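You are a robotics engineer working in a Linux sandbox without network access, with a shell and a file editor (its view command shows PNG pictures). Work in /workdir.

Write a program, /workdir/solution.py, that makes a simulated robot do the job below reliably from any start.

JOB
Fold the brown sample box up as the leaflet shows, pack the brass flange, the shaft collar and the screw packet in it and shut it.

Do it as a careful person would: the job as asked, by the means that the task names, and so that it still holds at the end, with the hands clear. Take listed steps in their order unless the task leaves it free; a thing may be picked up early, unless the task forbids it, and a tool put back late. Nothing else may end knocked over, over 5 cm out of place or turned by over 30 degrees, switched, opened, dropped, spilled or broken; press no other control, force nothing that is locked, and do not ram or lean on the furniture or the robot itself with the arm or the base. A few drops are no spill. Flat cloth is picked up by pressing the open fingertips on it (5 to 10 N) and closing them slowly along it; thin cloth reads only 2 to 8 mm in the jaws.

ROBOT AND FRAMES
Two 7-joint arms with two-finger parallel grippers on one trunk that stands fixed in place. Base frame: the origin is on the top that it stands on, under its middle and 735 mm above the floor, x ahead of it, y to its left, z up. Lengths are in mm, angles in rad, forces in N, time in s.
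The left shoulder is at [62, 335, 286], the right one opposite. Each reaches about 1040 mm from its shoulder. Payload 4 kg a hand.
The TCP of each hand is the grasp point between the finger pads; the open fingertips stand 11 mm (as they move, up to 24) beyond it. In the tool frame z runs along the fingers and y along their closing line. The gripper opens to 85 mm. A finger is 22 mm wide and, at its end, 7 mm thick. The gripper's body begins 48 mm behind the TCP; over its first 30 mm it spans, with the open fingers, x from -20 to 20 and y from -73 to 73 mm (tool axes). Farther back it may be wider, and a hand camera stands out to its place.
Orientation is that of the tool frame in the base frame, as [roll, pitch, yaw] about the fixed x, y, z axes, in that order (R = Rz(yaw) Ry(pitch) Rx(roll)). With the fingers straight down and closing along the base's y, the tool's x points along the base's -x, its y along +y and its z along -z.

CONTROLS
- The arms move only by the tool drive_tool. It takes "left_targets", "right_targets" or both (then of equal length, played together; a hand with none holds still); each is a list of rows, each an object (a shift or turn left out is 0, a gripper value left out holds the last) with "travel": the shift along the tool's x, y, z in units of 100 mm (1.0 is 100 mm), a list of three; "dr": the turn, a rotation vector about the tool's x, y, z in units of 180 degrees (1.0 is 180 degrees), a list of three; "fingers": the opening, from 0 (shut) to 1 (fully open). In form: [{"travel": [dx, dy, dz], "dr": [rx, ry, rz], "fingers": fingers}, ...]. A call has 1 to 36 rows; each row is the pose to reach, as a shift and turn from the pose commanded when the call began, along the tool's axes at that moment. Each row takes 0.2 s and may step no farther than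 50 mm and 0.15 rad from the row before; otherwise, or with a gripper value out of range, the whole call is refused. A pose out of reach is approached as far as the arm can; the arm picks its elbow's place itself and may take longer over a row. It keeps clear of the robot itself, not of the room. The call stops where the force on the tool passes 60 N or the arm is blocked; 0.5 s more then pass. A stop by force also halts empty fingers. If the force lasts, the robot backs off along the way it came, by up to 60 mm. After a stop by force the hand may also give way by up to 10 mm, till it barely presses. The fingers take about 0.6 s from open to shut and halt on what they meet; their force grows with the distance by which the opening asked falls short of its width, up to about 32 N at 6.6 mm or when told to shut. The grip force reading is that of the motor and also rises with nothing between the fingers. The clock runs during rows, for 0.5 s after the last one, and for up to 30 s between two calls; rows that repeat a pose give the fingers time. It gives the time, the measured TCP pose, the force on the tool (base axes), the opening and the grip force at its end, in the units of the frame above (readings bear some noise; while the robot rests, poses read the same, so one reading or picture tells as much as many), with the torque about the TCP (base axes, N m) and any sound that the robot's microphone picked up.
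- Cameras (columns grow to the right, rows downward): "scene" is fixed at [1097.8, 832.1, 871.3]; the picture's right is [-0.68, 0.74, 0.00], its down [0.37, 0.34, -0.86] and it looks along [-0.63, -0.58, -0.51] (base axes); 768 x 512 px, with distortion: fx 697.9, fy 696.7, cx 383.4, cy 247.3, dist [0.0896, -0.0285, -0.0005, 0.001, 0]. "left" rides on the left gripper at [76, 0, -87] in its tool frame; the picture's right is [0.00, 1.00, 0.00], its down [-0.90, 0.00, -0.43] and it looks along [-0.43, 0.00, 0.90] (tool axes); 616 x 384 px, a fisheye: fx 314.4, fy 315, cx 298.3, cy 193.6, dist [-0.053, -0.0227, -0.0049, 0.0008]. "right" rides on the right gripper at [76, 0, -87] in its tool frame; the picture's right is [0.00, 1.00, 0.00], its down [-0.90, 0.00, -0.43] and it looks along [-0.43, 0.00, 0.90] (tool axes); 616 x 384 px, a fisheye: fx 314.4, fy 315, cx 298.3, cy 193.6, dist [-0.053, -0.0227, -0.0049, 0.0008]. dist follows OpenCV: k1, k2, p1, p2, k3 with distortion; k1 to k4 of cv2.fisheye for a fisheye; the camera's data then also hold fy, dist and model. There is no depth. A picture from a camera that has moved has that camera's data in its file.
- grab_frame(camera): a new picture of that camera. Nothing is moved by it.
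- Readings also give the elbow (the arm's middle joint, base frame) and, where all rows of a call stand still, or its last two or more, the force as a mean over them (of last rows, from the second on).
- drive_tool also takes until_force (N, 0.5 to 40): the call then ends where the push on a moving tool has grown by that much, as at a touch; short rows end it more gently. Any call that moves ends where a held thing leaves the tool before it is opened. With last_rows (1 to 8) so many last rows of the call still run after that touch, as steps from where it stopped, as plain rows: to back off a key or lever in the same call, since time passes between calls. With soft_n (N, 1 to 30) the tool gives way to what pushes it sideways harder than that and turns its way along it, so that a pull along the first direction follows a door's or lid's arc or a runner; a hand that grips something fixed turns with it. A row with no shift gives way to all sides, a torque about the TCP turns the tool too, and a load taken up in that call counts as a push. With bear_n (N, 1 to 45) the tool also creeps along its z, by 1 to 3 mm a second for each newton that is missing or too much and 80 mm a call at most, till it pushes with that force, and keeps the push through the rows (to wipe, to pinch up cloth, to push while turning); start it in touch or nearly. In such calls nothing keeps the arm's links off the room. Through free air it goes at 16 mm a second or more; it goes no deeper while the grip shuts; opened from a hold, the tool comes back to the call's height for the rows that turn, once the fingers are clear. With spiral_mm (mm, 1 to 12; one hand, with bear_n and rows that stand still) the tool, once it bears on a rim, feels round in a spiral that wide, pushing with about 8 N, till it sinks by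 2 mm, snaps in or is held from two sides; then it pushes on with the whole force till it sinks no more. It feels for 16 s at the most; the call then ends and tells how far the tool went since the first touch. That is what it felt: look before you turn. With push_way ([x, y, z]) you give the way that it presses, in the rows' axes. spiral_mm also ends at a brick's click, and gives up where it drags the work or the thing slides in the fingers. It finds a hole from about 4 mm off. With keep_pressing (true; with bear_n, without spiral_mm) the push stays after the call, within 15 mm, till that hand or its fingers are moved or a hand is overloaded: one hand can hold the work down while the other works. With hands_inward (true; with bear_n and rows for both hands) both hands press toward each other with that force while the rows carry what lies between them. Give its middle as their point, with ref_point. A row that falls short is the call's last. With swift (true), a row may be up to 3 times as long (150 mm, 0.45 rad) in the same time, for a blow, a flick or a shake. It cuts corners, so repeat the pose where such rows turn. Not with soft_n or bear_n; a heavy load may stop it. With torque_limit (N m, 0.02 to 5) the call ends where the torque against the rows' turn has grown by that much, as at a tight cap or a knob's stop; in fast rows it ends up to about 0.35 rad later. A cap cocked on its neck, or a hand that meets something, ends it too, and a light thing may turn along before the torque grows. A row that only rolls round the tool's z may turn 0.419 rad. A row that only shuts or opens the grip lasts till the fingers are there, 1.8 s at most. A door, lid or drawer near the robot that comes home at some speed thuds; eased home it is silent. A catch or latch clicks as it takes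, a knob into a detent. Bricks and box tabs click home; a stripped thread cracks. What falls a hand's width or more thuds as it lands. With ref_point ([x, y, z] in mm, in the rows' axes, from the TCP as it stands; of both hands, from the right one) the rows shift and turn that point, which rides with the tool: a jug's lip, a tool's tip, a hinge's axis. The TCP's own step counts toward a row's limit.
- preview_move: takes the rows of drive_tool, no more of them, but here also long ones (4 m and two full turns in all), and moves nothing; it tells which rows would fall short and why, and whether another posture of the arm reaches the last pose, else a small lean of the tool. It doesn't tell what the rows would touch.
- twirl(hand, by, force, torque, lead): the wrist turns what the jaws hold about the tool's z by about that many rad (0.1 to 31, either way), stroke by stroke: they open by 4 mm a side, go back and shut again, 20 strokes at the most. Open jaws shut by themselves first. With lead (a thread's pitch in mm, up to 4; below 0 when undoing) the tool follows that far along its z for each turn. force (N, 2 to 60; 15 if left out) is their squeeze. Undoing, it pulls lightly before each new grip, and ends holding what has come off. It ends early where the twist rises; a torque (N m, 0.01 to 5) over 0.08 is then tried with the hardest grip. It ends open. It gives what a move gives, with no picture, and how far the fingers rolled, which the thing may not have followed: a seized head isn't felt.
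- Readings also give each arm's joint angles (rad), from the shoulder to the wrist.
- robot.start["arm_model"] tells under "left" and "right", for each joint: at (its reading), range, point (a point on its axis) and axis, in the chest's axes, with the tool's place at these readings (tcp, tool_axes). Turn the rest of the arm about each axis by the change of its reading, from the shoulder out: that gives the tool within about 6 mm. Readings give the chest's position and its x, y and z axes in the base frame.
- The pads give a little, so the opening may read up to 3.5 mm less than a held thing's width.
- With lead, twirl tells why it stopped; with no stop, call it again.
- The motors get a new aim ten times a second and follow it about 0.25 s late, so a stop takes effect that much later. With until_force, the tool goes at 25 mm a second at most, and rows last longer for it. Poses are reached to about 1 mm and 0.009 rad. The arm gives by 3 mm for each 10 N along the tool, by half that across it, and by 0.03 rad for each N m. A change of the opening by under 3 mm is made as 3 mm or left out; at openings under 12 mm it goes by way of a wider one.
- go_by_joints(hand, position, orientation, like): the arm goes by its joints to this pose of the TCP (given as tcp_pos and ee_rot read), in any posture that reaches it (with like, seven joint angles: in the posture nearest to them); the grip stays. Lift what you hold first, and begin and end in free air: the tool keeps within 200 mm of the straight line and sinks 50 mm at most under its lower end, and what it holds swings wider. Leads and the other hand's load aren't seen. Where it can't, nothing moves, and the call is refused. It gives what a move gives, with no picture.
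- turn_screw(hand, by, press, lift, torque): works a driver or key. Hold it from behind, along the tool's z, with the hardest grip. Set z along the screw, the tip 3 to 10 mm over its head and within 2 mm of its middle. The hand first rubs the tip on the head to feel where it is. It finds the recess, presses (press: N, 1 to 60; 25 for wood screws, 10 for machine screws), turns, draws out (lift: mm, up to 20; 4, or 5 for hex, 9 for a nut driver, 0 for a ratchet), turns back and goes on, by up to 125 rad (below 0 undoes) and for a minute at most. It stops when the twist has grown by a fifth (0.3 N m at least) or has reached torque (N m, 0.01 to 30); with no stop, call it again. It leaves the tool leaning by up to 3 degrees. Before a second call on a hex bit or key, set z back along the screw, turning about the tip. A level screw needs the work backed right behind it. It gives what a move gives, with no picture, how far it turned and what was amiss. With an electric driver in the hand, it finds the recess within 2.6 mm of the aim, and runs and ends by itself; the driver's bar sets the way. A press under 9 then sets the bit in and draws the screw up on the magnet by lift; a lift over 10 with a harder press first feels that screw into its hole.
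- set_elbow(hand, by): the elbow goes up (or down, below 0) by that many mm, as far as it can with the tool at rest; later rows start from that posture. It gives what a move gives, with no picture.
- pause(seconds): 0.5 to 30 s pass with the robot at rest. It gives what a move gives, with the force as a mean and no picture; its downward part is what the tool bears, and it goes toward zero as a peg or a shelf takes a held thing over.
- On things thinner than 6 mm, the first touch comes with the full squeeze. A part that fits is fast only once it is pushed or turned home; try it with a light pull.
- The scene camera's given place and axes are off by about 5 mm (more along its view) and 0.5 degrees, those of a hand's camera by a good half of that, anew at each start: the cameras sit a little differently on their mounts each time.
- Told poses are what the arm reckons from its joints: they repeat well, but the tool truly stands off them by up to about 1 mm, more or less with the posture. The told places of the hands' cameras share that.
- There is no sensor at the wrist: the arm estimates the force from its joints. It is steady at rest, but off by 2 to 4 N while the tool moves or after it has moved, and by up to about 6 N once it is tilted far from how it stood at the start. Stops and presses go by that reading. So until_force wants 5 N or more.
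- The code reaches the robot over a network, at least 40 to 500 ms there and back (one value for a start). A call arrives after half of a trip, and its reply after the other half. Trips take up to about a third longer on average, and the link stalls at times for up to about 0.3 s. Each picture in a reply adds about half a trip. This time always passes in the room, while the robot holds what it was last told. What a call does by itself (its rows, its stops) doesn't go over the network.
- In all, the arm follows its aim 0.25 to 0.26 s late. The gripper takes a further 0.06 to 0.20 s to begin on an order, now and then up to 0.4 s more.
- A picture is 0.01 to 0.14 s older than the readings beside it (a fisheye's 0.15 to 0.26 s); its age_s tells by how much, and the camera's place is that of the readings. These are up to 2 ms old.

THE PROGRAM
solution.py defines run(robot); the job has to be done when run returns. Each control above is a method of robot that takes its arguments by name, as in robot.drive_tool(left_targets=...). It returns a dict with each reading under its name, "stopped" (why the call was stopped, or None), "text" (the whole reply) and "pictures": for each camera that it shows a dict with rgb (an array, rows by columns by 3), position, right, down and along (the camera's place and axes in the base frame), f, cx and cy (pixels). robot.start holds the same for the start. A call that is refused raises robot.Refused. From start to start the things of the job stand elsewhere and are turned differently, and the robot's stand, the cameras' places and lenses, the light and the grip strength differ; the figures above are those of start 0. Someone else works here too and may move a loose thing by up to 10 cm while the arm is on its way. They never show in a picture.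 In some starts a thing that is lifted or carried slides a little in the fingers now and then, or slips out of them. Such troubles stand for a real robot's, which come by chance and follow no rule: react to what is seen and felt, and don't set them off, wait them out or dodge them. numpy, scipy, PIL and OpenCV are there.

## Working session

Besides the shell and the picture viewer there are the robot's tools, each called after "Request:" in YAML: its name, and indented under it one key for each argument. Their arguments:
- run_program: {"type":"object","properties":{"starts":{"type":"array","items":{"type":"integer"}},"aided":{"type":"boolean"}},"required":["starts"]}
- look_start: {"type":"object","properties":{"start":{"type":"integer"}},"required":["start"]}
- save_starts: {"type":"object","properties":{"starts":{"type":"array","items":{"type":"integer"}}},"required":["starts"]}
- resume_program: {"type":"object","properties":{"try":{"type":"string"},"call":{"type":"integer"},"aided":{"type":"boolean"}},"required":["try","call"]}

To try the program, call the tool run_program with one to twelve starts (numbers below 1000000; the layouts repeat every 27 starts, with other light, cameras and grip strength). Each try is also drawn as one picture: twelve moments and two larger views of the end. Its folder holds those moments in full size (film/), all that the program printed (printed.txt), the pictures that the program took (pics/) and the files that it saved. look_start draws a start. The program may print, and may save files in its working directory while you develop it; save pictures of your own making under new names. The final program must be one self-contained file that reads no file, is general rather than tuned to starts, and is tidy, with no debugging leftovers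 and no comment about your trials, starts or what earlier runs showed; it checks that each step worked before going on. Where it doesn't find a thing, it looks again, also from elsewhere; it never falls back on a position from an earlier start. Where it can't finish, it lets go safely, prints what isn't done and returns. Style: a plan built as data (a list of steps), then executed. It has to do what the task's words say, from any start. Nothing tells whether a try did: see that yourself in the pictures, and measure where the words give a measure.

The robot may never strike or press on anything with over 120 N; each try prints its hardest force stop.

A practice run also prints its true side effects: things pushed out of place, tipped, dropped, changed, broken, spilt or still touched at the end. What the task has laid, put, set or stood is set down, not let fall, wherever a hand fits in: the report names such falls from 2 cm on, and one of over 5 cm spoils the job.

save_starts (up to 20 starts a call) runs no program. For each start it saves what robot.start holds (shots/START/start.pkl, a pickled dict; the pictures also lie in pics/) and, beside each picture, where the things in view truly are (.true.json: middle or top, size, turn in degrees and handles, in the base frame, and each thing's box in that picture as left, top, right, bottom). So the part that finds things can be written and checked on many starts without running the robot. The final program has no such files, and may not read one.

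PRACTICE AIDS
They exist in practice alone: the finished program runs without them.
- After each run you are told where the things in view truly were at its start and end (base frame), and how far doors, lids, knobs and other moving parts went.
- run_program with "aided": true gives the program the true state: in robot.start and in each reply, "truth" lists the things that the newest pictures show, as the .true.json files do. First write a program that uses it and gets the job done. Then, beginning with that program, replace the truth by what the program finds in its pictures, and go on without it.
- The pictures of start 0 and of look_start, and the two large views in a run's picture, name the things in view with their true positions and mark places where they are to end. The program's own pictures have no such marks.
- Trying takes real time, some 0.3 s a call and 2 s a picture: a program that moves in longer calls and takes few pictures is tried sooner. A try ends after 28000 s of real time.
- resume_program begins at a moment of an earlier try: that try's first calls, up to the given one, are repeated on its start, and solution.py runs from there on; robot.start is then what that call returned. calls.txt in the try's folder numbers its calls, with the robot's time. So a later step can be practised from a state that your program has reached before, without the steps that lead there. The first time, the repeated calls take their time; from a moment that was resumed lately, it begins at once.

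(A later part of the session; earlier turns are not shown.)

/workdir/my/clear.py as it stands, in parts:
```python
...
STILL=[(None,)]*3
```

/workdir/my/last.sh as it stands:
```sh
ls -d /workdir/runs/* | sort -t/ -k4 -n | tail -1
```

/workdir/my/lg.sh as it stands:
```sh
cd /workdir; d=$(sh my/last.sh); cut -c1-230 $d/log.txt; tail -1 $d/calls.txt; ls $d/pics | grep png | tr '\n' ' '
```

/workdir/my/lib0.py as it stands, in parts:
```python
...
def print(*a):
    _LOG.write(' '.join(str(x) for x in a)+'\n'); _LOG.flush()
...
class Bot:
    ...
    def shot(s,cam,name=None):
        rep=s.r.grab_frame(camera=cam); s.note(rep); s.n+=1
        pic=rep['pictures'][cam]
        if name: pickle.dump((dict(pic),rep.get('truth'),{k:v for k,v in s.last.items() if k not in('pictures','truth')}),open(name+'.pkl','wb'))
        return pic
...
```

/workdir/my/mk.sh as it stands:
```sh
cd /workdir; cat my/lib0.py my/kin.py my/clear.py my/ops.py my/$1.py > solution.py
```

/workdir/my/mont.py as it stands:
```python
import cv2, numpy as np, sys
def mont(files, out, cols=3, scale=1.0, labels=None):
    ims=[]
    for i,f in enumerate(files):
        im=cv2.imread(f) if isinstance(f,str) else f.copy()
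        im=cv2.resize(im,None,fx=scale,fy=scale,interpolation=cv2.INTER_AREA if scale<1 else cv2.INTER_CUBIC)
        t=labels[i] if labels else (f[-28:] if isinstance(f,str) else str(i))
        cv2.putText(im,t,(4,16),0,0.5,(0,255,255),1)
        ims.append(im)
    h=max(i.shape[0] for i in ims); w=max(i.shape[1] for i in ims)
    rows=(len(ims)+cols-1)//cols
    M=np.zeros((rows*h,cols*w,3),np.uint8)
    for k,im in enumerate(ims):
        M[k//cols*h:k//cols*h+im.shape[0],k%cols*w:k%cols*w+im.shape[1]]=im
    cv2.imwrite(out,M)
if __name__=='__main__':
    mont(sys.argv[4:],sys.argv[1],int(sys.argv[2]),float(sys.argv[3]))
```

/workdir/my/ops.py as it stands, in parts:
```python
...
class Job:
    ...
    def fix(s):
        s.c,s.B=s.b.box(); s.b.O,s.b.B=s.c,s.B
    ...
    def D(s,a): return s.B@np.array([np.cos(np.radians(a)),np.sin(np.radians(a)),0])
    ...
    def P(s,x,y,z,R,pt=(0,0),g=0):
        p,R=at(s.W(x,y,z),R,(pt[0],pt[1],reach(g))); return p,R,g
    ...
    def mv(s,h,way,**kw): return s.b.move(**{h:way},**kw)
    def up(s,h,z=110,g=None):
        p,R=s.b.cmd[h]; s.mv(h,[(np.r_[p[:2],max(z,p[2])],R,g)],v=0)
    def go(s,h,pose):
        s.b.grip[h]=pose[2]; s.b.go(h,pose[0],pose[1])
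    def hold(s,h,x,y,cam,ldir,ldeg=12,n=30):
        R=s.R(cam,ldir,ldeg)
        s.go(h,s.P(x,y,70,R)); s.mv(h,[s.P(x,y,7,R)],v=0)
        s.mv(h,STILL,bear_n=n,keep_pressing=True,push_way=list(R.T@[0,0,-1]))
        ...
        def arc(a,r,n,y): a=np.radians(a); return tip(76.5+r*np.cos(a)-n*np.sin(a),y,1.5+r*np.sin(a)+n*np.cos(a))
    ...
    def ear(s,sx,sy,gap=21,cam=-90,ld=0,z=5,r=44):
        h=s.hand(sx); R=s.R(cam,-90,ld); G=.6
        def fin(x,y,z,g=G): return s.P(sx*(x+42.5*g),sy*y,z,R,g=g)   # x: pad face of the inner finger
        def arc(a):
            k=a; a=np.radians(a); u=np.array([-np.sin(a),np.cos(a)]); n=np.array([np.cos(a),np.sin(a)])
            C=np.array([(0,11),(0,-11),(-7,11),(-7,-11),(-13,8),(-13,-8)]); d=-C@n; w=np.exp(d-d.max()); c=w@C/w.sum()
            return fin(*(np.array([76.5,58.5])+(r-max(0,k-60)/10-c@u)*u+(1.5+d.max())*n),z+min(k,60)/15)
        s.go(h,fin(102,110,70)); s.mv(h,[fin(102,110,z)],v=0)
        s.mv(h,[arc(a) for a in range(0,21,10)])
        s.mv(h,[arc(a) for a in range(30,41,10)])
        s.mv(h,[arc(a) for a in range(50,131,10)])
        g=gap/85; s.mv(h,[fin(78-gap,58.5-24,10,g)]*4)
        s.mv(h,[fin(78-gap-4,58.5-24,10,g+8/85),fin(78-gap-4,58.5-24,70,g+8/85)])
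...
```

```bash
sh /workdir/my/lg.sh
```

```text
#57 l [154.9 101.1  27. ]   F [ 0 -2  1] o36   LBE=83 LFE=82 LS=86 RBE=-1 RFE=-1 RS=81 |=235,-3,1 86/0
#59 l [254.4 -11.9 101.5] err [-0.   0.4  1.5]  F [-1 -2 -1] o68   
#62 l [104.8 104.6  26.4] err [3.4 1.3 1. ]  F [ 8 -2  4] o51   BW=-1 L=1 RBE=11 RS=103 |=235,-3,2 86/0
#63 l [ 93.4 102.3  26.7] err [ 5.8  5.9 -0.1] rot 1.1 F [10  5  4] o52   BW=-5 FW=1 L=4 RBE=12 RS=117 |=235,-3,3 86/1
#64 l [73.4 42.6 28.7]   F [1 1 4] o54 c21  BW=0 LLW=1 LS=85 L=0 RBE=-5 RFE=-5 RS=136 |=240,-7,1 86/0
#65 l [68.6 28.1 32.9]   F [ 1 -2  3] o23 c20  RBE=-1 RFE=-1 RS=135
#66 l [66.7 28.1 91.3]   F [ 0 -3  0] o29 c8  RS=82 |=240,-6,1 86/0
#69 l [ 102.  -108.7   26. ]   F [ 1 -2  1] o51   RFE=16 RS=93 |=239,-6,1 86/0
#70 l [  87.7 -102.2   27.6]   F [ 1 -2  1] o51   RFE=39 RS=92
#71 l [ 72.6 -47.1  29.2]   F [-1 -1  0] o51 c19  RFE=135 RS=87
#72 l [ 67.8 -35.1  33. ]   F [-1 -1  1] o22 c20  RFE=157 RS=86
#73 l [ 67.4 -34.6  93.7]   F [ 0 -3  1] o29 c10  RFE=86 RS=82
#80 r [-47.6 -52.   30.8] err [ 3.6 -2.   0.6] rot 1.4 F [ 3  0 28]    LFE=66 LS=92 RFE=84 |=239,-6,3 86/1
--- front
#83 l [  45.1 -178.6   22.4]   F [ 0 -1  1]    |=239,-6,2 86/1
#84 l [  44.9 -170.6   23.5] err [-0.1 -2.1  0.2]  F [ 1 -6  1]    |=239,-7,2 86/1
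#85 l [  45.2 -169.9   27.1] err [ 0.2 -1.9  0.1]  F [ 1 -5 -1]    IW=2 WT=3
#86 l [  45.  -168.9   31.6] err [-0.  -1.9 -0.4]  F [ 3 -4  0]    IW=4 WT=5 |=239,-7,2 87/1
#87 l [  44.4 -165.1   39.5]   F [ 1 -1  0]    IW=0 WT=1 |=238,-8,2 87/1
#88 l [  44.9 -161.5   49.4]   F [ 0 -1  1]    
#89 l [  45.2 -151.4   59.4]   F [-1 -1  2]    |=238,-8,3 87/1
#90 l [  44.9 -139.7   66.1]   F [ 0 -2  1]    
91 216.1 s grab_frame
074_left.png 098_left.png 106_left.png 117_left.png 
```

```bash
cd /workdir; python3 - <<'EOF'
s=open('my/ops.py').read()
s=s.replace("return fin(*(np.array([76.5,58.5])+(r-max(0,k-60)/10-c@u)*u+(1.5+d.max())*n),z+min(k,60)/15)","return fin(*(np.array([76.5,58.5])+(r-max(0,k-60)/10-c@u)*u+(1.5+d.max())*n),z+min(k,60)/15,np.clip((k-30)/60,0,1)*G)")
s=s.replace("""s.go(h,fin(102,110,70)); s.mv(h,[fin(102,110,z)],v=0)
        s.mv(h,[arc(a) for a in range(0,21,10)])
        s.mv(h,[arc(a) for a in range(30,41,10)])
        s.mv(h,[arc(a) for a in range(50,131,10)])""","""s.go(h,fin(102,108,70,0)); s.mv(h,[fin(102,108,30,0),fin(98,108,z,0)],v=0)
        s.mv(h,[arc(a) for a in range(0,41,10)])
        s.mv(h,[arc(a) for a in range(50,131,10)])""")
open('my/ops.py','w').write(s)
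EOF
cat > my/e12.py <<'EOF'
BASE=59
def run(robot):
    j=Job(robot); b=j.b
    j.ear(1,1); j.ear(1,-1); b.shot('left')
    j.go('left',j.P(128,-100,100,j.R(-45)))
    j.up('right'); j.fix(); j.hold('right',-30,0,180,180,15); b.shot('left')
    print('--- front')
    R=j.R(-90); pt=(-11,0); x=45; P=lambda y,z: j.P(x,y,z,R,pt)
    j.go('left',P(-167,70)); j.mv('left',[P(-167,-.7)])
    j.mv('left',[P(-157,-.7)],step=3)
    j.mv('left',[P(y,z) for y,z in((-156.5,4),(-155,12),(-152,22),(-147,32),(-138,42),(-128,48))])
    b.shot('left')
    j.mv('left',[P(y,z) for y,z in((-118,48),(-105,40))])
    j.mv('left',[P(y,z) for y,z in((-95,30),(-85,25))])
    j.mv('left',[P(y,z) for y,z in((-75,25),(-68,25))])
    j.mv('left',[P(y,z) for y,z in((-63,25),)])
    b.shot('left')
EOF
sh my/mk.sh e12
```

```text
(no output)
```

Request:
resume_program:
  try: "019_start20"
  call: 59
  aided: true

```text
start 20: the program ran to its end; ended at 214 s after 31 calls; force stops 0; side effects: sample box is still touched; sample box right front ear is still touched; picture: runs/020_start20/film.png
truly, at the start (base frame, mm): brown sample box middle [234.0, -3.0, 2.0], turned 85.0 degrees; brass flange middle [256.0, -243.0, 9.0], turned 132.0 degrees; brown sample box inside top [232.0, -3.0, 3.0], turned 85.0 degrees; shaft collar middle [142.0, -176.0, 9.0], turned -160.0 degrees; screw packet middle [85.0, 182.0, 9.0], turned 123.0 degrees; brown sample box right front ear middle [329.0, 87.0, 2.0], turned to -0.0 degrees (shut 90.0, open 0.0); brown sample box inner wall middle [369.0, -16.0, 2.0], turned to -0.0 degrees (shut 90.0, open 0.0); brown sample box wall top middle [344.0, -13.0, 2.0], turned to -0.0 degrees (shut 90.0, open 0.0); brown sample box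 front wall middle [318.0, -11.0, 2.0], turned to -0.0 degrees (shut 90.0, open 0.0); brown sample box right side middle [243.0, 95.0, 2.0], turned to -0.0 degrees (shut 90.0, open 0.0); brown sample box left front ear middle [311.0, -110.0, 2.0], turned to -0.0 degrees (shut 90.0, open 0.0); brown sample box right back ear middle [160.0, 103.0, 2.0], turned to 0.0 degrees (shut 90.0, open 0.0); brown sample box left side middle [225.0, -102.0, 2.0], turned to -0.0 degrees (shut 90.0, open 0.0); brown sample box back wall middle [150.0, 4.0, 2.0], turned to -0.0 degrees (shut 90.0, open 0.0); brown sample box left back ear middle [142.0, -94.0, 2.0], turned to 0.0 degrees (shut 90.0, open 0.0); brown sample box right lid wing middle [77.0, 100.0, 2.0], turned to 0.0 degrees (shut 90.0, open 0.0)
truly, at the end (base frame, mm): brown sample box middle [235.0, -3.0, 1.0], turned 86.0 degrees; brass flange middle [256.0, -243.0, 9.0], turned 132.0 degrees; brown sample box inside top [233.0, -3.0, 3.0], turned 86.0 degrees; shaft collar middle [142.0, -176.0, 9.0], turned -160.0 degrees; screw packet middle [267.0, 249.0, 9.0], turned 149.0 degrees; brown sample box right front ear middle [300.0, 44.0, 28.0], turned to 84.3 degrees (shut 90.0, open 0.0); brown sample box left side middle [229.0, -81.0, 24.0], turned to 85.4 degrees (shut 90.0, open 0.0); brown sample box left front ear middle [294.0, -57.0, 26.0], turned to 81.6 degrees (shut 90.0, open 0.0); brown sample box left back ear middle [170.0, -51.0, 26.0], turned to 83.1 degrees (shut 90.0, open 0.0); brown sample box front wall middle [319.0, -9.0, 2.0], turned to 0.1 degrees (shut 90.0, open 0.0); brown sample box wall top middle [345.0, -11.0, 2.0], turned to 10.3 degrees (shut 90.0, open 0.0); brown sample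 box inner wall middle [370.0, -13.0, 8.0], turned to 2.1 degrees (shut 90.0, open 0.0); brown sample box right side middle [241.0, 77.0, 24.0], turned to 81.5 degrees (shut 90.0, open 0.0); brown sample box back wall middle [151.0, 3.0, 2.0], turned to 0.2 degrees (shut 90.0, open 0.0); brown sample box right back ear middle [177.0, 56.0, 27.0], turned to 81.8 degrees (shut 90.0, open 0.0); brown sample box lid middle [72.0, 9.0, 2.0], turned to -0.1 degrees (shut 90.0, open 0.0)
truly, parts that move: brown sample box right front ear turns from 90 (shut) to 0 (open) degrees: -0 at the start, -0.9 to 150.8 on the way, 84.3 at the end; brown sample box inner wall turns from 90 (shut) to 0 (open) degrees: -0 at the start, -0 to 2.1 on the way, 2.1 at the end; brown sample box wall top turns from 90 (shut) to 0 (open) degrees: -0 at the start, -0 to 10.3 on the way, 10.3 at the end; brown sample box front wall turns from 90 (shut) to 0 (open) degrees: -0 at the start, -0 to 0.2 on the way, 0.1 at the end; brown sample box right side turns from 90 (shut) to 0 (open) degrees: -0 at the start, -0 to 90.6 on the way, 81.5 at the end; brown sample box left front ear turns from 90 (shut) to 0 (open) degrees: -0 at the start, -0 to 81.6 on the way, 81.6 at the end; brown sample box right back ear turns from 90 (shut) to 0 (open) degrees: 0 at the start, -0.9 to 152.3 on the way, 81.8 at the end; brown sample box left side turns from 90 (shut) to 0 (open) degrees: -0 at the start, -0 to 85.5 on the way, 85.4 at the end
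```

```bash
sh /workdir/my/lg.sh
```

```text
#63 l [ 66.8 101.9  31. ]   F [1 0 1] o8   LBE=83 LFE=82 LS=86 RBE=40 RFE=-1 RS=90 |=235,-3,1 86/0
#64 l [72.9 47.4 28.6]   F [-1 -1 -1] o52 c21  RBE=128 RS=84
#65 l [68.3 34.4 33.4]   F [2 0 0] o22 c19  RBE=152 RS=89
#66 l [68.1 34.8 93.3]   F [ 1 -1  0] o29 c10  RBE=83 RS=82
#70 l [  66.1 -101.2   32.3]   F [ 1 -2  1] o8   RBE=82 RFE=39 RS=91
#71 l [ 71.6 -47.   29.2]   F [ 0 -2  0] o51 c20  RFE=126 RS=84
#72 l [ 68.2 -35.1  33. ]   F [ 3 -2 -1] o22 c20  RFE=151 RS=90
#73 l [ 66.6 -35.   92.9]   F [ 1 -2  1] o30 c8  RFE=81 RS=82
#79 r [-35.9  -0.2  28.4] err [ 0.3 -0.2 -1.8]  F [-4  2 30]    
--- front
#82 l [  44.8 -177.8   22.9]   F [ 2 -1  1]    LS=85
#83 l [  45.4 -169.5   24.4] err [ 0.4 -1.5  1.1]  F [ 2 -5  1]    
#84 l [  44.8 -138.5   71.7]   F [ 0 -1  0]    IW=2 WT=10
#86 l [  44.9 -115.5   63.9]   F [ 0  0 -1]    
#87 l [ 45.1 -95.9  49.9]   F [ 0 -2  1]  c24  
#88 l [ 44.6 -78.9  49. ]   F [2 0 0]  c18  
#89 l [ 44.2 -74.2  49.1]   F [1 0 1]  c18  RFE=84
90 213.7 s grab_frame
099_left.png 106_left.png 111_left.png 117_left.png 
```

```bash
cd /workdir; cat > my/e12.py <<'EOF'
BASE=82
def run(robot):
    j=Job(robot); b=j.b
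    R=j.R(-90); pt=(-11,0); x=45; P=lambda y,z: j.P(x,y,z,R,pt)
    def arc(a,r,n=-2.2): a=np.radians(a); return P(-110-r*np.cos(a)+n*np.sin(a),1.5+r*np.sin(a)+n*np.cos(a))
    j.mv('left',[arc(0,47)],step=3)
    j.mv('left',[arc(a,max(43,47-a/5)) for a in range(7,71,7)])
    j.mv('left',[P(y,z) for y,z in((-118,40),(-105,35))])
    j.mv('left',[P(y,z) for y,z in((-95,30),(-85,25))])
    j.mv('left',[P(y,z) for y,z in((-75,25),(-68,25))])
    j.mv('left',[P(y,z) for y,z in((-63,25),)])
    b.shot('left')
EOF
sh my/mk.sh e12
```

```text
(no output)
```

Request:
resume_program:
  try: "020_start20"
  call: 82
  aided: true

```text
start 20: the program ran to its end; ended at 214 s after 7 calls; force stops 0; side effects: sample box is still touched; sample box inner is still touched; sample box right front ear is still touched; picture: runs/021_start20/film.png
truly, at the start (base frame, mm): brown sample box middle [234.0, -3.0, 2.0], turned 85.0 degrees; brass flange middle [256.0, -243.0, 9.0], turned 132.0 degrees; brown sample box inside top [232.0, -3.0, 3.0], turned 85.0 degrees; shaft collar middle [142.0, -176.0, 9.0], turned -160.0 degrees; screw packet middle [85.0, 182.0, 9.0], turned 123.0 degrees; brown sample box right front ear middle [329.0, 87.0, 2.0], turned to -0.0 degrees (shut 90.0, open 0.0); brown sample box inner wall middle [369.0, -16.0, 2.0], turned to -0.0 degrees (shut 90.0, open 0.0); brown sample box wall top middle [344.0, -13.0, 2.0], turned to -0.0 degrees (shut 90.0, open 0.0); brown sample box front wall middle [318.0, -11.0, 2.0], turned to -0.0 degrees (shut 90.0, open 0.0); brown sample box right side middle [243.0, 95.0, 2.0], turned to -0.0 degrees (shut 90.0, open 0.0); brown sample box left front ear middle [311.0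, -110.0, 2.0], turned to -0.0 degrees (shut 90.0, open 0.0); brown sample box right back ear middle [160.0, 103.0, 2.0], turned to 0.0 degrees (shut 90.0, open 0.0); brown sample box left side middle [225.0, -102.0, 2.0], turned to -0.0 degrees (shut 90.0, open 0.0); brown sample box back wall middle [150.0, 4.0, 2.0], turned to -0.0 degrees (shut 90.0, open 0.0); brown sample box left back ear middle [142.0, -94.0, 2.0], turned to 0.0 degrees (shut 90.0, open 0.0); brown sample box right lid wing middle [77.0, 100.0, 2.0], turned to 0.0 degrees (shut 90.0, open 0.0)
truly, at the end (base frame, mm): brown sample box middle [235.0, -3.0, 1.0], turned 86.0 degrees; brass flange middle [256.0, -243.0, 9.0], turned 132.0 degrees; brown sample box inside top [233.0, -3.0, 3.0], turned 86.0 degrees; shaft collar middle [142.0, -176.0, 9.0], turned -160.0 degrees; screw packet middle [267.0, 249.0, 9.0], turned 149.0 degrees; brown sample box right front ear middle [296.0, 45.0, 28.0], turned to 91.4 degrees (shut 90.0, open 0.0); brown sample box left side middle [229.0, -81.0, 24.0], turned to 85.1 degrees (shut 90.0, open 0.0); brown sample box inner wall middle [325.0, -9.0, 9.0], turned to 138.7 degrees (shut 90.0, open 0.0); brown sample box front wall middle [319.0, -9.0, 2.0], turned to 0.6 degrees (shut 90.0, open 0.0); brown sample box left front ear middle [293.0, -57.0, 26.0], turned to 82.1 degrees (shut 90.0, open 0.0); brown sample box left back ear middle [170.0, -52.0, 26.0], turned to 83.1 degrees (shut 90.0, open 0.0); brown sample box wall top middle [344.0, -11.0, 4.0], turned to 31.3 degrees (shut 90.0, open 0.0); brown sample box right side middle [241.0, 77.0, 24.0], turned to 80.8 degrees (shut 90.0, open 0.0); brown sample box back wall middle [151.0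, 3.0, 2.0], turned to 0.2 degrees (shut 90.0, open 0.0); brown sample box right back ear middle [177.0, 57.0, 28.0], turned to 81.8 degrees (shut 90.0, open 0.0); brown sample box lid middle [72.0, 9.0, 2.0], turned to -0.1 degrees (shut 90.0, open 0.0)
truly, parts that move: brown sample box right front ear turns from 90 (shut) to 0 (open) degrees: -0 at the start, -0.8 to 150.8 on the way, 91.4 at the end; brown sample box inner wall turns from 90 (shut) to 0 (open) degrees: -0 at the start, -0 to 138.7 on the way, 138.7 at the end; brown sample box wall top turns from 90 (shut) to 0 (open) degrees: -0 at the start, -0 to 44 on the way, 31.3 at the end; brown sample box front wall turns from 90 (shut) to 0 (open) degrees: -0 at the start, -0.3 to 0.8 on the way, 0.6 at the end; brown sample box right side turns from 90 (shut) to 0 (open) degrees: -0 at the start, -0 to 90.6 on the way, 80.8 at the end; brown sample box left front ear turns from 90 (shut) to 0 (open) degrees: -0 at the start, -0 to 82.2 on the way, 82.1 at the end; brown sample box right back ear turns from 90 (shut) to 0 (open) degrees: 0 at the start, -0.9 to 152.3 on the way, 81.8 at the end; brown sample box left side turns from 90 (shut) to 0 (open) degrees: -0 at the start, -0 to 85.5 on the way, 85.1 at the end
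```

```bash
sh /workdir/my/lg.sh
```

```text
#83 l [  45.3 -169.6   24.5] err [ 0.3 -1.6  1.2]  F [ 2 -5  1]    LBE=83 LFE=82 LS=85 RBE=82 RFE=81 RS=82 |=235,-3,1 86/0
#84 l [  45.5 -143.    70.5] err [ 0.5 -5.2  5.3]  F [ 3 -8  7]    IW=19 WT=44
#85 l [  45.5 -121.1   71.8] err [ 0.5 -5.1 12.8]  F [ 8 -2 22]    IW=82 WT=12
#86 l [ 44.4 -91.8  38.8] err [ -0.6   4.2 -10.2]  F [ 0 -4  3]  c19  IW=131 WT=34
#87 l [ 44.6 -74.   38.3] err [ -0.4   5.  -10.7]  F [ 2 -2  2]  c15  FW=1 IW=138 RFE=84 WT=32
#88 l [ 44.9 -69.3  38.6] err [ -0.1   4.7 -10.4]  F [ 2 -2  2]  c15  IW=139 RFE=91 RS=81 WT=31
89 213.8 s grab_frame
118_left.png 
```

```bash
cd /workdir; cat > my/e12.py <<'EOF'
BASE=84
def run(robot):
    j=Job(robot); b=j.b; h='left'
    R=j.R(-90); pt=(-11,0); x=45; P=lambda y,z: j.P(x,y,z,R,pt)
    def arc(a,r,n=-2.2): a=np.radians(a); return P(-110-r*np.cos(a)+n*np.sin(a),1.5+r*np.sin(a)+n*np.cos(a))
    b.cmd[h]=arc(70,43)[:2]
    j.mv(h,[arc(70,66),P(-175,55)])
    R=j.R(-90,-90,20); x=35
    j.mv(h,[P(-175,30),P(-168,9)])
    j.mv(h,[P(y,z) for y,z in((-152,12),(-145,21),(-138,30))])
    j.mv(h,[P(y,z) for y,z in((-128,37),(-117,42))])
    j.mv(h,[P(y,z) for y,z in((-101,48),(-85,55))])
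    j.mv(h,[P(y,z) for y,z in((-80,48),(-75,40))])
    j.mv(h,[P(y,z) for y,z in((-68,36),(-62.5,35))])
    b.shot('left')
    j.mv(h,[P(y,z) for y,z in((-80,30),(-130,30),(-150,100))])
    b.shot('left')
EOF
sh my/mk.sh e12
```

```text
(no output)
```

Request:
resume_program:
  try: "021_start20"
  call: 84
  aided: true

```text
start 20: the program ran to its end; ended at 222 s after 10 calls; force stops 0; side effects: sample box is still touched; picture: runs/022_start20/film.png
truly, at the start (base frame, mm): brown sample box middle [234.0, -3.0, 2.0], turned 85.0 degrees; brass flange middle [256.0, -243.0, 9.0], turned 132.0 degrees; brown sample box inside top [232.0, -3.0, 3.0], turned 85.0 degrees; shaft collar middle [142.0, -176.0, 9.0], turned -160.0 degrees; screw packet middle [85.0, 182.0, 9.0], turned 123.0 degrees; brown sample box right front ear middle [329.0, 87.0, 2.0], turned to -0.0 degrees (shut 90.0, open 0.0); brown sample box inner wall middle [369.0, -16.0, 2.0], turned to -0.0 degrees (shut 90.0, open 0.0); brown sample box wall top middle [344.0, -13.0, 2.0], turned to -0.0 degrees (shut 90.0, open 0.0); brown sample box front wall middle [318.0, -11.0, 2.0], turned to -0.0 degrees (shut 90.0, open 0.0); brown sample box right side middle [243.0, 95.0, 2.0], turned to -0.0 degrees (shut 90.0, open 0.0); brown sample box left front ear middle [311.0, -110.0, 2.0], turned to -0.0 degrees (shut 90.0, open 0.0); brown sample box right back ear middle [160.0, 103.0, 2.0], turned to 0.0 degrees (shut 90.0, open 0.0); brown sample box left side middle [225.0, -102.0, 2.0], turned to -0.0 degrees (shut 90.0, open 0.0); brown sample box back wall middle [150.0, 4.0, 2.0], turned to -0.0 degrees (shut 90.0, open 0.0); brown sample box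 left back ear middle [142.0, -94.0, 2.0], turned to 0.0 degrees (shut 90.0, open 0.0); brown sample box right lid wing middle [77.0, 100.0, 2.0], turned to 0.0 degrees (shut 90.0, open 0.0)
truly, at the end (base frame, mm): brown sample box middle [235.0, -3.0, 1.0], turned 86.0 degrees; brass flange middle [256.0, -243.0, 9.0], turned 132.0 degrees; brown sample box inside top [233.0, -3.0, 3.0], turned 86.0 degrees; shaft collar middle [142.0, -176.0, 9.0], turned -160.0 degrees; screw packet middle [267.0, 249.0, 9.0], turned 149.0 degrees; brown sample box left side middle [229.0, -81.0, 24.0], turned to 85.5 degrees (shut 90.0, open 0.0); brown sample box left front ear middle [293.0, -57.0, 26.0], turned to 81.7 degrees (shut 90.0, open 0.0); brown sample box left back ear middle [170.0, -52.0, 26.0], turned to 83.0 degrees (shut 90.0, open 0.0); brown sample box front wall middle [319.0, -9.0, 5.0], turned to 8.4 degrees (shut 90.0, open 0.0); brown sample box back wall middle [151.0, 3.0, 2.0], turned to 0.2 degrees (shut 90.0, open 0.0); brown sample box inner wall middle [349.0, -11.0, 36.0], turned to 6.0 degrees (shut 90.0, open 0.0); brown sample box right front ear middle [301.0, 44.0, 28.0], turned to 81.0 degrees (shut 90.0, open 0.0); brown sample box right back ear middle [177.0, 56.0, 27.0], turned to 81.7 degrees (shut 90.0, open 0.0); brown sample box wall top middle [342.0, -10.0, 11.0], turned to 60.9 degrees (shut 90.0, open 0.0); brown sample box right side middle [240.0, 77.0, 24.0], turned to 82.0 degrees (shut 90.0, open 0.0); brown sample box lid middle [72.0, 8.0, 2.0], turned to -0.1 degrees (shut 90.0, open 0.0)
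truly, parts that move: brown sample box right front ear turns from 90 (shut) to 0 (open) degrees: -0 at the start, -0 to 113.3 on the way, 81 at the end; brown sample box inner wall turns from 90 (shut) to 0 (open) degrees: -0 at the start, -0 to 18.8 on the way, 6 at the end; brown sample box wall top turns from 90 (shut) to 0 (open) degrees: -0 at the start, -0 to 113.3 on the way, 60.9 at the end; brown sample box front wall turns from 90 (shut) to 0 (open) degrees: -0 at the start, -0.1 to 31.8 on the way, 8.4 at the end; brown sample box right side turns from 90 (shut) to 0 (open) degrees: -0 at the start, -0 to 87.4 on the way, 82 at the end; brown sample box left front ear turns from 90 (shut) to 0 (open) degrees: -0 at the start, -0 to 115.1 on the way, 81.7 at the end; brown sample box right back ear turns from 90 (shut) to 0 (open) degrees: 0 at the start, 0 to 81.8 on the way, 81.7 at the end; brown sample box left side turns from 90 (shut) to 0 (open) degrees: -0 at the start, -0 to 88.9 on the way, 85.5 at the end
```

```bash
sh /workdir/my/lg.sh
```

```text
#85 l [  45.1 -186.7   79.6]   F [ 2 -1 -1]    IW=4 LBE=83 LFE=82 LS=85 RBE=82 RFE=81 RS=82 WT=17 |=235,-3,1 86/0
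#86 l [  34.9 -186.6   29.3] err [-0.1 -0.1  1.5]  F [-1 -2  1]    
#87 l [  34.6 -157.1   49.4]   F [-1 -3  1]    FW=7 IW=10 WT=30
#88 l [  35.1 -136.7   62.3] err [ 0.1 -1.1  1.5]  F [ 1 -4 -1]    FW=14 IW=15 WT=42
#89 l [  35.3 -104.8   75.6] err [ 0.3 -1.2  1.8]  F [ 2 -6  0]    FW=32 IW=16 WT=69
#90 l [ 35.3 -94.4  61.1] err [ 0.3 -0.8  2.3]  F [ 0 -7  3]    FW=24 IW=15 LS=86 RFE=85 RS=83 WT=105
#91 l [ 35.1 -88.   59.8] err [ 0.1 -6.9  6. ]  F [  0 -14   7]    FW=28 IW=12 LFE=114 LS=89 RFE=112 RS=87 WT=113
#93 l [  35.1 -168.8  120.2]   F [ 0 -2 -1]    FW=8 IW=6 LFE=82 LS=86 RFE=81 RS=82 WT=61
94 221.6 s grab_frame
122_left.png 124_left.png 
```

```bash
cd /workdir; cat > my/e12.py <<'EOF'
BASE=85
def run(robot):
    j=Job(robot); b=j.b; h='left'; x=35
    R=j.R(0)
    O=lambda y,z,w: j.P(x,y+w/2,z,R,g=w/85)     # outer pad at y
    j.go(h,O(-166,70,60)); j.mv(h,[O(-166,8,60)])
    j.mv(h,[O(-150,14,55),O(-138,22,48),O(-124,30,36),O(-110,34,22)])
    j.mv(h,[O(-107,34,0)]*3)
    arc=lambda a,w=0: O(-62.5-45*np.cos(np.radians(a))-w/2,20.5+45*np.sin(np.radians(a)),w)
    j.mv(h,[arc(a) for a in(25,32,40,50)])
    j.mv(h,[arc(50,13)]*3)
    j.mv(h,[O(-80,56,13),O(-70,50,13),O(-66,42,13),O(-62.5,38,13)])
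    j.r.pause(seconds=20); b.shot(h)
    j.mv(h,[O(-70,50,30),O(-100,60,45),O(-110,110,45)])
    b.shot(h)
EOF
sh my/mk.sh e12
```

```text
(no output)
```

Request:
resume_program:
  try: "022_start20"
  call: 85
  aided: true

```text
start 20: the program ran to its end; ended at 249 s after 11 calls; force stops 0; side effects: sample box is still touched; picture: runs/023_start20/film.png
truly, at the start (base frame, mm): brown sample box middle [234.0, -3.0, 2.0], turned 85.0 degrees; brass flange middle [256.0, -243.0, 9.0], turned 132.0 degrees; brown sample box inside top [232.0, -3.0, 3.0], turned 85.0 degrees; shaft collar middle [142.0, -176.0, 9.0], turned -160.0 degrees; screw packet middle [85.0, 182.0, 9.0], turned 123.0 degrees; brown sample box right front ear middle [329.0, 87.0, 2.0], turned to -0.0 degrees (shut 90.0, open 0.0); brown sample box inner wall middle [369.0, -16.0, 2.0], turned to -0.0 degrees (shut 90.0, open 0.0); brown sample box wall top middle [344.0, -13.0, 2.0], turned to -0.0 degrees (shut 90.0, open 0.0); brown sample box front wall middle [318.0, -11.0, 2.0], turned to -0.0 degrees (shut 90.0, open 0.0); brown sample box right side middle [243.0, 95.0, 2.0], turned to -0.0 degrees (shut 90.0, open 0.0); brown sample box left front ear middle [311.0, -110.0, 2.0], turned to -0.0 degrees (shut 90.0, open 0.0); brown sample box right back ear middle [160.0, 103.0, 2.0], turned to 0.0 degrees (shut 90.0, open 0.0); brown sample box left side middle [225.0, -102.0, 2.0], turned to -0.0 degrees (shut 90.0, open 0.0); brown sample box back wall middle [150.0, 4.0, 2.0], turned to -0.0 degrees (shut 90.0, open 0.0); brown sample box left back ear middle [142.0, -94.0, 2.0], turned to 0.0 degrees (shut 90.0, open 0.0); brown sample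 box right lid wing middle [77.0, 100.0, 2.0], turned to 0.0 degrees (shut 90.0, open 0.0)
truly, at the end (base frame, mm): brown sample box middle [232.0, -3.0, 1.0], turned 87.0 degrees; brass flange middle [256.0, -243.0, 9.0], turned 132.0 degrees; brown sample box inside top [230.0, -3.0, 3.0], turned 87.0 degrees; shaft collar middle [142.0, -176.0, 9.0], turned -160.0 degrees; screw packet middle [267.0, 249.0, 9.0], turned 149.0 degrees; brown sample box left side middle [228.0, -82.0, 24.0], turned to 85.5 degrees (shut 90.0, open 0.0); brown sample box left front ear middle [292.0, -56.0, 26.0], turned to 81.7 degrees (shut 90.0, open 0.0); brown sample box left back ear middle [168.0, -53.0, 26.0], turned to 83.0 degrees (shut 90.0, open 0.0); brown sample box inner wall middle [339.0, -9.0, 46.0], turned to 6.6 degrees (shut 90.0, open 0.0); brown sample box front wall middle [315.0, -7.0, 9.0], turned to 19.6 degrees (shut 90.0, open 0.0); brown sample box back wall middle [148.0, 1.0, 2.0], turned to 0.2 degrees (shut 90.0, open 0.0); brown sample box right front ear middle [297.0, 45.0, 28.0], turned to 81.0 degrees (shut 90.0, open 0.0); brown sample box right back ear middle [173.0, 54.0, 27.0], turned to 81.7 degrees (shut 90.0, open 0.0); brown sample box wall top middle [337.0, -9.0, 20.0], turned to 59.6 degrees (shut 90.0, open 0.0); brown sample box right side middle [236.0, 76.0, 24.0], turned to 82.0 degrees (shut 90.0, open 0.0); brown sample box lid middle [69.0, 5.0, 2.0], turned to -0.2 degrees (shut 90.0, open 0.0)
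truly, parts that move: brown sample box right front ear turns from 90 (shut) to 0 (open) degrees: -0 at the start, -0 to 81 on the way, 81 at the end; brown sample box inner wall turns from 90 (shut) to 0 (open) degrees: -0 at the start, -0 to 18.8 on the way, 6.6 at the end; brown sample box wall top turns from 90 (shut) to 0 (open) degrees: -0 at the start, -0 to 101.3 on the way, 59.6 at the end; brown sample box front wall turns from 90 (shut) to 0 (open) degrees: -0 at the start, -0.1 to 43.7 on the way, 19.6 at the end; brown sample box right side turns from 90 (shut) to 0 (open) degrees: -0 at the start, -0 to 82 on the way, 82 at the end; brown sample box left front ear turns from 90 (shut) to 0 (open) degrees: -0 at the start, -0 to 81.7 on the way, 81.7 at the end; brown sample box right back ear turns from 90 (shut) to 0 (open) degrees: 0 at the start, 0 to 81.8 on the way, 81.7 at the end; brown sample box left side turns from 90 (shut) to 0 (open) degrees: -0 at the start, -0 to 85.5 on the way, 85.5 at the end
```

```bash
sh /workdir/my/lg.sh
```

```text
#87 l [  34.5 -135.6   26.9]   F [ 1 -2  1] o60   IW=4 LBE=83 LFE=82 LS=85 RBE=82 RFE=81 RS=82 WT=17 |=235,-3,1 86/0
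#88 l [  34.6 -100.1   58.5] err [-0.4 -1.1  1.2]  F [-1 -5  1] o22   FW=12 IW=18 WT=56
#89 l [  34.9 -106.5   58.7]   F [ 0 -1  0] o3   IW=17 WT=61
#90 l [ 35.  -93.2  80.8] err [-0.  -1.8  1.8]  F [ 3 -6  3] o3   FW=44 IW=7 WT=40
#91 l [ 34.9 -91.7  79.5]   F [ 1 -3  1] o13 c25  FW=39 IW=9 WT=41
#92 l [ 34.8 -66.5  68.9] err [ -0.2 -10.5   7.1] rot 2.3 F [  5 -16  12] o20 c20  FW=36 IW=3 WT=100
#95 l [ 35.1 -78.8 124.4] err [ 0.1  8.7 -6.4] rot 2.1 F [ 0 -1  0] o45   FW=20 IW=7 LS=86 WT=60 |=232,-3,1 87/0
96 248.8 s grab_frame
125_left.png 127_left.png 
```

```bash
cd /workdir; cat > my/e12.py <<'EOF'
BASE=89
def run(robot):
    j=Job(robot); b=j.b; h='left'; x=35; b.grip[h]=0
    R=j.R(0)
    O=lambda y,z,w: j.P(x,y+w/2,z,R,g=w/85)     # outer pad at y
    arc=lambda a,w=0: O(-61-45*np.cos(np.radians(a))-w/2,24.5+45*np.sin(np.radians(a)),w)
    j.mv(h,[arc(a) for a in(20,30,40,50,60)])
    j.mv(h,[arc(a) for a in(70,80,90)])
    j.mv(h,[arc(a) for a in(95,)])
    j.r.pause(seconds=20); b.shot(h)
    j.mv(h,[arc(a) for a in(90,80,70,60)])
    j.mv(h,[arc(60,20)]*3+[O(-100,115,30)])
    b.shot(h)
    def I(y,z,w,l): Q=j.R(0,-90,l); return j.P(x,y,z,Q,(0,np.sign(Q[:,1]@j.D(90))*w/2),g=w/85)
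    j.mv(h,[I(-135,115,20,25),I(-135,68,20,25)])
    j.mv(h,[I(-100,68,25,25),I(-80,70,35,25)])
    j.mv(h,[I(-60,68,50,25),I(-42,62,50,25)])
    j.mv(h,[I(-26,58,46,25),I(-21,55,46,25)])
    b.shot(h)
EOF
sh my/mk.sh e12
```

```text
(no output)
```

Request:
resume_program:
  try: "023_start20"
  call: 89
  aided: true

```text
start 20: the program ran to its end; ended at 258 s after 13 calls; force stops 0; side effects: sample box is still touched; sample box front is still touched; sample box inner is still touched; picture: runs/024_start20/film.png
truly, at the start (base frame, mm): brown sample box middle [234.0, -3.0, 2.0], turned 85.0 degrees; brass flange middle [256.0, -243.0, 9.0], turned 132.0 degrees; brown sample box inside top [232.0, -3.0, 3.0], turned 85.0 degrees; shaft collar middle [142.0, -176.0, 9.0], turned -160.0 degrees; screw packet middle [85.0, 182.0, 9.0], turned 123.0 degrees; brown sample box right front ear middle [329.0, 87.0, 2.0], turned to -0.0 degrees (shut 90.0, open 0.0); brown sample box inner wall middle [369.0, -16.0, 2.0], turned to -0.0 degrees (shut 90.0, open 0.0); brown sample box wall top middle [344.0, -13.0, 2.0], turned to -0.0 degrees (shut 90.0, open 0.0); brown sample box front wall middle [318.0, -11.0, 2.0], turned to -0.0 degrees (shut 90.0, open 0.0); brown sample box right side middle [243.0, 95.0, 2.0], turned to -0.0 degrees (shut 90.0, open 0.0); brown sample box left front ear middle [311.0, -110.0, 2.0], turned to -0.0 degrees (shut 90.0, open 0.0); brown sample box right back ear middle [160.0, 103.0, 2.0], turned to 0.0 degrees (shut 90.0, open 0.0); brown sample box left side middle [225.0, -102.0, 2.0], turned to -0.0 degrees (shut 90.0, open 0.0); brown sample box back wall middle [150.0, 4.0, 2.0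], turned to -0.0 degrees (shut 90.0, open 0.0); brown sample box left back ear middle [142.0, -94.0, 2.0], turned to 0.0 degrees (shut 90.0, open 0.0); brown sample box right lid wing middle [77.0, 100.0, 2.0], turned to 0.0 degrees (shut 90.0, open 0.0)
truly, at the end (base frame, mm): brown sample box middle [232.0, -3.0, 1.0], turned 88.0 degrees; brass flange middle [256.0, -243.0, 9.0], turned 132.0 degrees; brown sample box inside top [230.0, -3.0, 3.0], turned 88.0 degrees; shaft collar middle [142.0, -176.0, 9.0], turned -160.0 degrees; screw packet middle [267.0, 249.0, 9.0], turned 149.0 degrees; brown sample box inner wall middle [298.0, -5.0, 73.0], turned to 1.5 degrees (shut 90.0, open 0.0); brown sample box wall top middle [305.0, -5.0, 48.0], turned to 29.6 degrees (shut 90.0, open 0.0); brown sample box left side middle [229.0, -83.0, 24.0], turned to 81.1 degrees (shut 90.0, open 0.0); brown sample box right front ear middle [294.0, 48.0, 29.0], turned to 85.4 degrees (shut 90.0, open 0.0); brown sample box front wall middle [299.0, -5.0, 23.0], turned to 74.3 degrees (shut 90.0, open 0.0); brown sample box left front ear middle [290.0, -57.0, 28.0], turned to 86.2 degrees (shut 90.0, open 0.0); brown sample box left back ear middle [168.0, -56.0, 27.0], turned to 83.0 degrees (shut 90.0, open 0.0); brown sample box back wall middle [147.0, 0.0, 2.0], turned to 0.2 degrees (shut 90.0, open 0.0); brown sample box right side middle [235.0, 78.0, 24.0], turned to 78.1 degrees (shut 90.0, open 0.0); brown sample box right back ear middle [172.0, 56.0, 29.0], turned to 81.7 degrees (shut 90.0, open 0.0); brown sample box lid middle [69.0, 3.0, 2.0], turned to -0.2 degrees (shut 90.0, open 0.0)
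truly, parts that move: brown sample box right front ear turns from 90 (shut) to 0 (open) degrees: -0 at the start, -0 to 89 on the way, 85.4 at the end; brown sample box inner wall turns from 90 (shut) to 0 (open) degrees: -0 at the start, -7.6 to 18.8 on the way, 1.5 at the end; brown sample box wall top turns from 90 (shut) to 0 (open) degrees: -0 at the start, -0 to 61.2 on the way, 29.6 at the end; brown sample box front wall turns from 90 (shut) to 0 (open) degrees: -0 at the start, -0.1 to 87.5 on the way, 74.3 at the end; brown sample box right side turns from 90 (shut) to 0 (open) degrees: -0 at the start, -0 to 82 on the way, 78.1 at the end; brown sample box left front ear turns from 90 (shut) to 0 (open) degrees: -0 at the start, -0 to 89.2 on the way, 86.2 at the end; brown sample box right back ear turns from 90 (shut) to 0 (open) degrees: 0 at the start, 0 to 81.8 on the way, 81.7 at the end; brown sample box left side turns from 90 (shut) to 0 (open) degrees: -0 at the start, -0 to 85.4 on the way, 81.1 at the end
```

```bash
sh /workdir/my/lg.sh
```

```text
#90 l [ 35.  -85.   87.6]   F [ 3 -4  0] o3 c25  FW=57 IW=4 LBE=83 LFE=84 LS=84 RBE=82 RFE=82 RS=81 WT=30 |=235,-3,1 86/0
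#91 l [ 34.9 -63.1  94.6] err [-0.1 -2.1  1.1]  F [-1 -6  4] o3 c20  FW=85 IW=-7 LFE=89 LS=83 RFE=88 RS=80 WT=13
#92 l [ 35.2 -60.7  94.7] err [ 0.2 -3.6  1.4]  F [  2 -10   3] o3 c19  FW=87 IW=-8 RFE=89 WT=12
#95 l [ 35.7 -83.7  87.8]   F [ 2 -2  1] o3   FW=57 IW=1 LFE=83 RFE=81 WT=31 |=234,-3,1 87/0
#96 l [ 35.  -84.7 138.1]   F [ 0 -2  1] o30   FW=50 IW=2 LFE=82 WT=28 |=234,-3,1 86/0
#98 l [  35.4 -153.8   85.4]   F [-1 -4 -1] o20   |=234,-3,1 87/0
#99 l [  34.5 -105.2   83. ]   F [-1 -3  0] o35   FW=67 LFE=85 LS=81 RFE=84 RS=79 WT=32
#100 l [ 35.6 -80.7  74.1] err [ 0.6 -7.6  4.6]  F [  1 -13   7] o54   FW=73 IW=1 LFE=86 RFE=85 RS=78 WT=31
#101 l [ 35.4 -62.9  71.1] err [  0.4 -12.3   7.1]  F [  3 -20  13] o52 c23  FW=74 IW=2 WT=30 |=232,-3,1 88/0
102 257.1 s grab_frame
126_left.png 129_left.png 134_left.png 
```

```bash
cd /workdir; d=$(sh my/last.sh); ls $d/film | tail -3; python3 my/mont.py my/a.png 2 1 $d/pics/129_left.png $d/pics/134_left.png $d/film/$(ls $d/film | grep png | tail -1)
```

```text
09_244s.png
10_258s.png
11_258s.png
```

View /workdir/my/a.png

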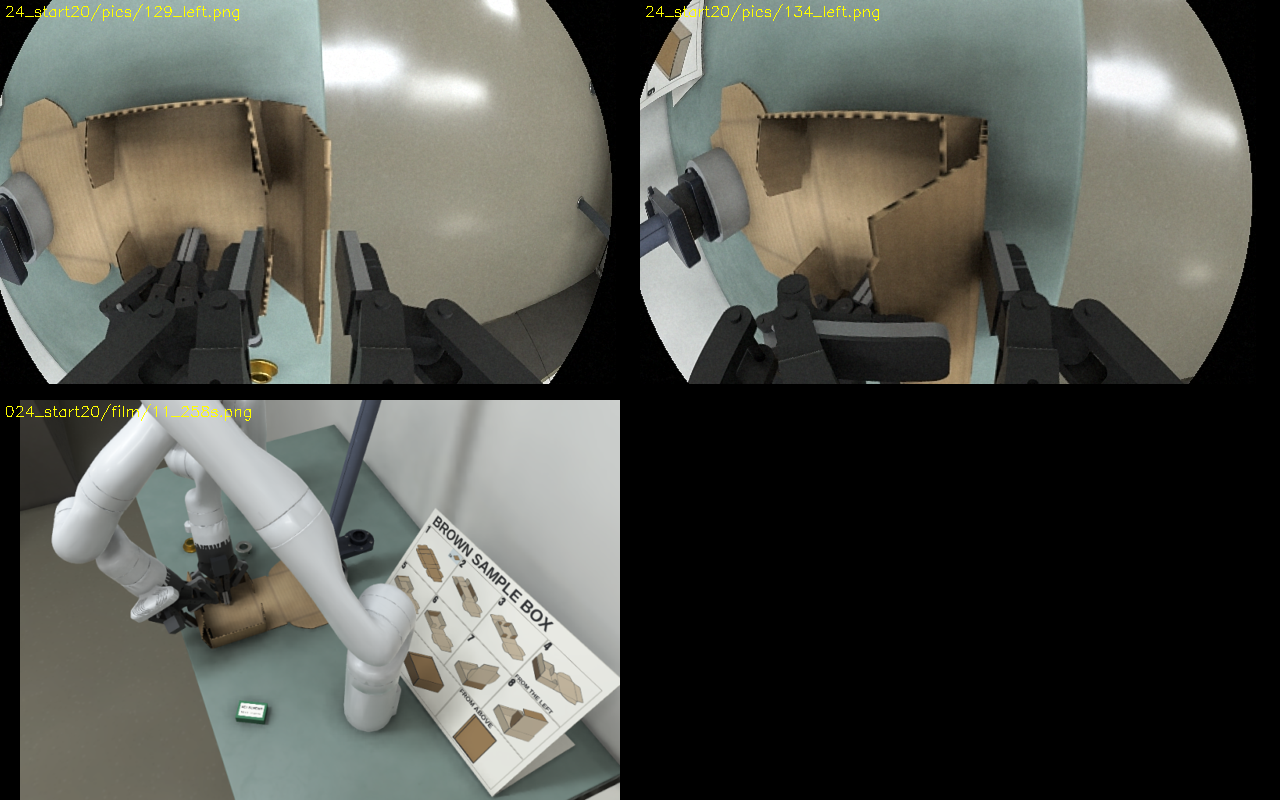

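```bash
cd /workdir
cat > my/e12.py <<'EOF'
BASE=97
def run(robot):
    j=Job(robot); b=j.b; h='left'; x=35
    def I(y,z,w,l): Q=j.R(0,-90,l); return j.P(x,y,z,Q,(0,np.sign(Q[:,1]@j.D(90))*w/2),g=w/85)
    j.mv(h,[I(-135,115,0,25),I(-125,70,0,25)])
    j.mv(h,[I(-100,70,0,25),I(-80,72,0,25),I(-60,68,0,25)])
    j.mv(h,[I(-45,61,0,25),I(-36,54,0,25)])
    j.r.pause(seconds=10)
    j.mv(h,[I(-50,64,0,25),I(-75,85,0,25),I(-85,95,48,30)]+STILL); b.shot(h)
    j.mv(h,[I(-70,76,48,30),I(-55,67,48,30),I(-40,60,48,30)])
    j.mv(h,[I(-26,55,47,30),I(-21,53,46,30)])
    def pr(be):
        a=np.radians(be); y=-55+32*np.cos(a)+1.5*np.sin(a); z=46.5-32*np.sin(a)+1.5*np.cos(a); l=30*(1-be/60)
        return I(y,z,(y+61.5)/np.cos(np.radians(l)),l)
    j.mv(h,[pr(0),pr(10),pr(20)]); b.shot(h)
    j.mv(h,[pr(30),pr(40),pr(50),pr(60)])
    j.mv(h,[I(-46,18,16,0)]*2)
    j.mv(h,[I(-58,18,0,0)]*3); b.shot(h)
    j.mv(h,[I(-46,18,24,0)]*3+[I(-46,70,24,0)]); b.shot(h)
EOF
sh my/mk.sh e12
```

```text
(no output)
```

Request:
resume_program:
  try: "024_start20"
  call: 97
  aided: true

```text
start 20: the program ran to its end; ended at 288 s after 16 calls; force stops 0; side effects: sample box is still touched; sample box roll is still touched; sample box inner is still touched; picture: runs/025_start20/film.png
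truly, at the start (base frame, mm): brown sample box middle [234.0, -3.0, 2.0], turned 85.0 degrees; brass flange middle [256.0, -243.0, 9.0], turned 132.0 degrees; brown sample box inside top [232.0, -3.0, 3.0], turned 85.0 degrees; shaft collar middle [142.0, -176.0, 9.0], turned -160.0 degrees; screw packet middle [85.0, 182.0, 9.0], turned 123.0 degrees; brown sample box right front ear middle [329.0, 87.0, 2.0], turned to -0.0 degrees (shut 90.0, open 0.0); brown sample box inner wall middle [369.0, -16.0, 2.0], turned to -0.0 degrees (shut 90.0, open 0.0); brown sample box wall top middle [344.0, -13.0, 2.0], turned to -0.0 degrees (shut 90.0, open 0.0); brown sample box front wall middle [318.0, -11.0, 2.0], turned to -0.0 degrees (shut 90.0, open 0.0); brown sample box right side middle [243.0, 95.0, 2.0], turned to -0.0 degrees (shut 90.0, open 0.0); brown sample box left front ear middle [311.0, -110.0, 2.0], turned to -0.0 degrees (shut 90.0, open 0.0); brown sample box right back ear middle [160.0, 103.0, 2.0], turned to 0.0 degrees (shut 90.0, open 0.0); brown sample box left side middle [225.0, -102.0, 2.0], turned to -0.0 degrees (shut 90.0, open 0.0); brown sample box back wall middle [150.0, 4.0, 2.0], turned to -0.0 degrees (shut 90.0, open 0.0); brown sample box left back ear middle [142.0, -94.0, 2.0], turned to 0.0 degrees (shut 90.0, open 0.0); brown sample box right lid wing middle [77.0, 100.0, 2.0], turned to 0.0 degrees (shut 90.0, open 0.0)
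truly, at the end (base frame, mm): brown sample box middle [217.0, -10.0, 1.0], turned 102.0 degrees; brown sample box inside top [215.0, -11.0, 3.0], turned 102.0 degrees; shaft collar middle [142.0, -176.0, 9.0], turned -160.0 degrees; screw packet middle [267.0, 249.0, 9.0], turned 149.0 degrees; brown sample box inner wall middle [278.0, 2.0, 51.0], turned to 5.7 degrees (shut 90.0, open 0.0); brown sample box wall top middle [301.0, 7.0, 40.0], turned to 94.4 degrees (shut 90.0, open 0.0); brown sample box left side middle [233.0, -87.0, 24.0], turned to 85.1 degrees (shut 90.0, open 0.0); brown sample box right front ear middle [267.0, 52.0, 27.0], turned to 83.3 degrees (shut 90.0, open 0.0); brown sample box front wall middle [291.0, 5.0, 20.0], turned to 53.5 degrees (shut 90.0, open 0.0); brown sample box left front ear middle [287.0, -47.0, 26.0], turned to 83.8 degrees (shut 90.0, open 0.0); brown sample box left back ear middle [168.0, -75.0, 26.0], turned to 82.9 degrees (shut 90.0, open 0.0); brown sample box back wall middle [135.0, -27.0, 2.0], turned to 0.3 degrees (shut 90.0, open 0.0); brown sample box right side middle [201.0, 67.0, 24.0], turned to 83.1 degrees (shut 90.0, open 0.0); brown sample box right back ear middle [145.0, 30.0, 27.0], turned to 81.4 degrees (shut 90.0, open 0.0); brown sample box lid middle [57.0, -43.0, 2.0], turned to -0.3 degrees (shut 90.0, open 0.0); brown sample box left lid wing middle [73.0, -131.0, 2.0], turned to 0.0 degrees (shut 90.0, open 0.0)
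truly, parts that move: brown sample box right front ear turns from 90 (shut) to 0 (open) degrees: -0 at the start, -0 to 92.7 on the way, 83.3 at the end; brown sample box inner wall turns from 90 (shut) to 0 (open) degrees: -0 at the start, -8.2 to 16.9 on the way, 5.7 at the end; brown sample box wall top turns from 90 (shut) to 0 (open) degrees: -0 at the start, -0 to 96.1 on the way, 94.4 at the end; brown sample box front wall turns from 90 (shut) to 0 (open) degrees: -0 at the start, -0 to 87.5 on the way, 53.5 at the end; brown sample box right side turns from 90 (shut) to 0 (open) degrees: -0 at the start, -0 to 88.1 on the way, 83.1 at the end; brown sample box left front ear turns from 90 (shut) to 0 (open) degrees: -0 at the start, -0 to 89.2 on the way, 83.8 at the end; brown sample box right back ear turns from 90 (shut) to 0 (open) degrees: 0 at the start, 0 to 81.7 on the way, 81.4 at the end; brown sample box left side turns from 90 (shut) to 0 (open) degrees: -0 at the start, -0 to 89 on the way, 85.1 at the end
```

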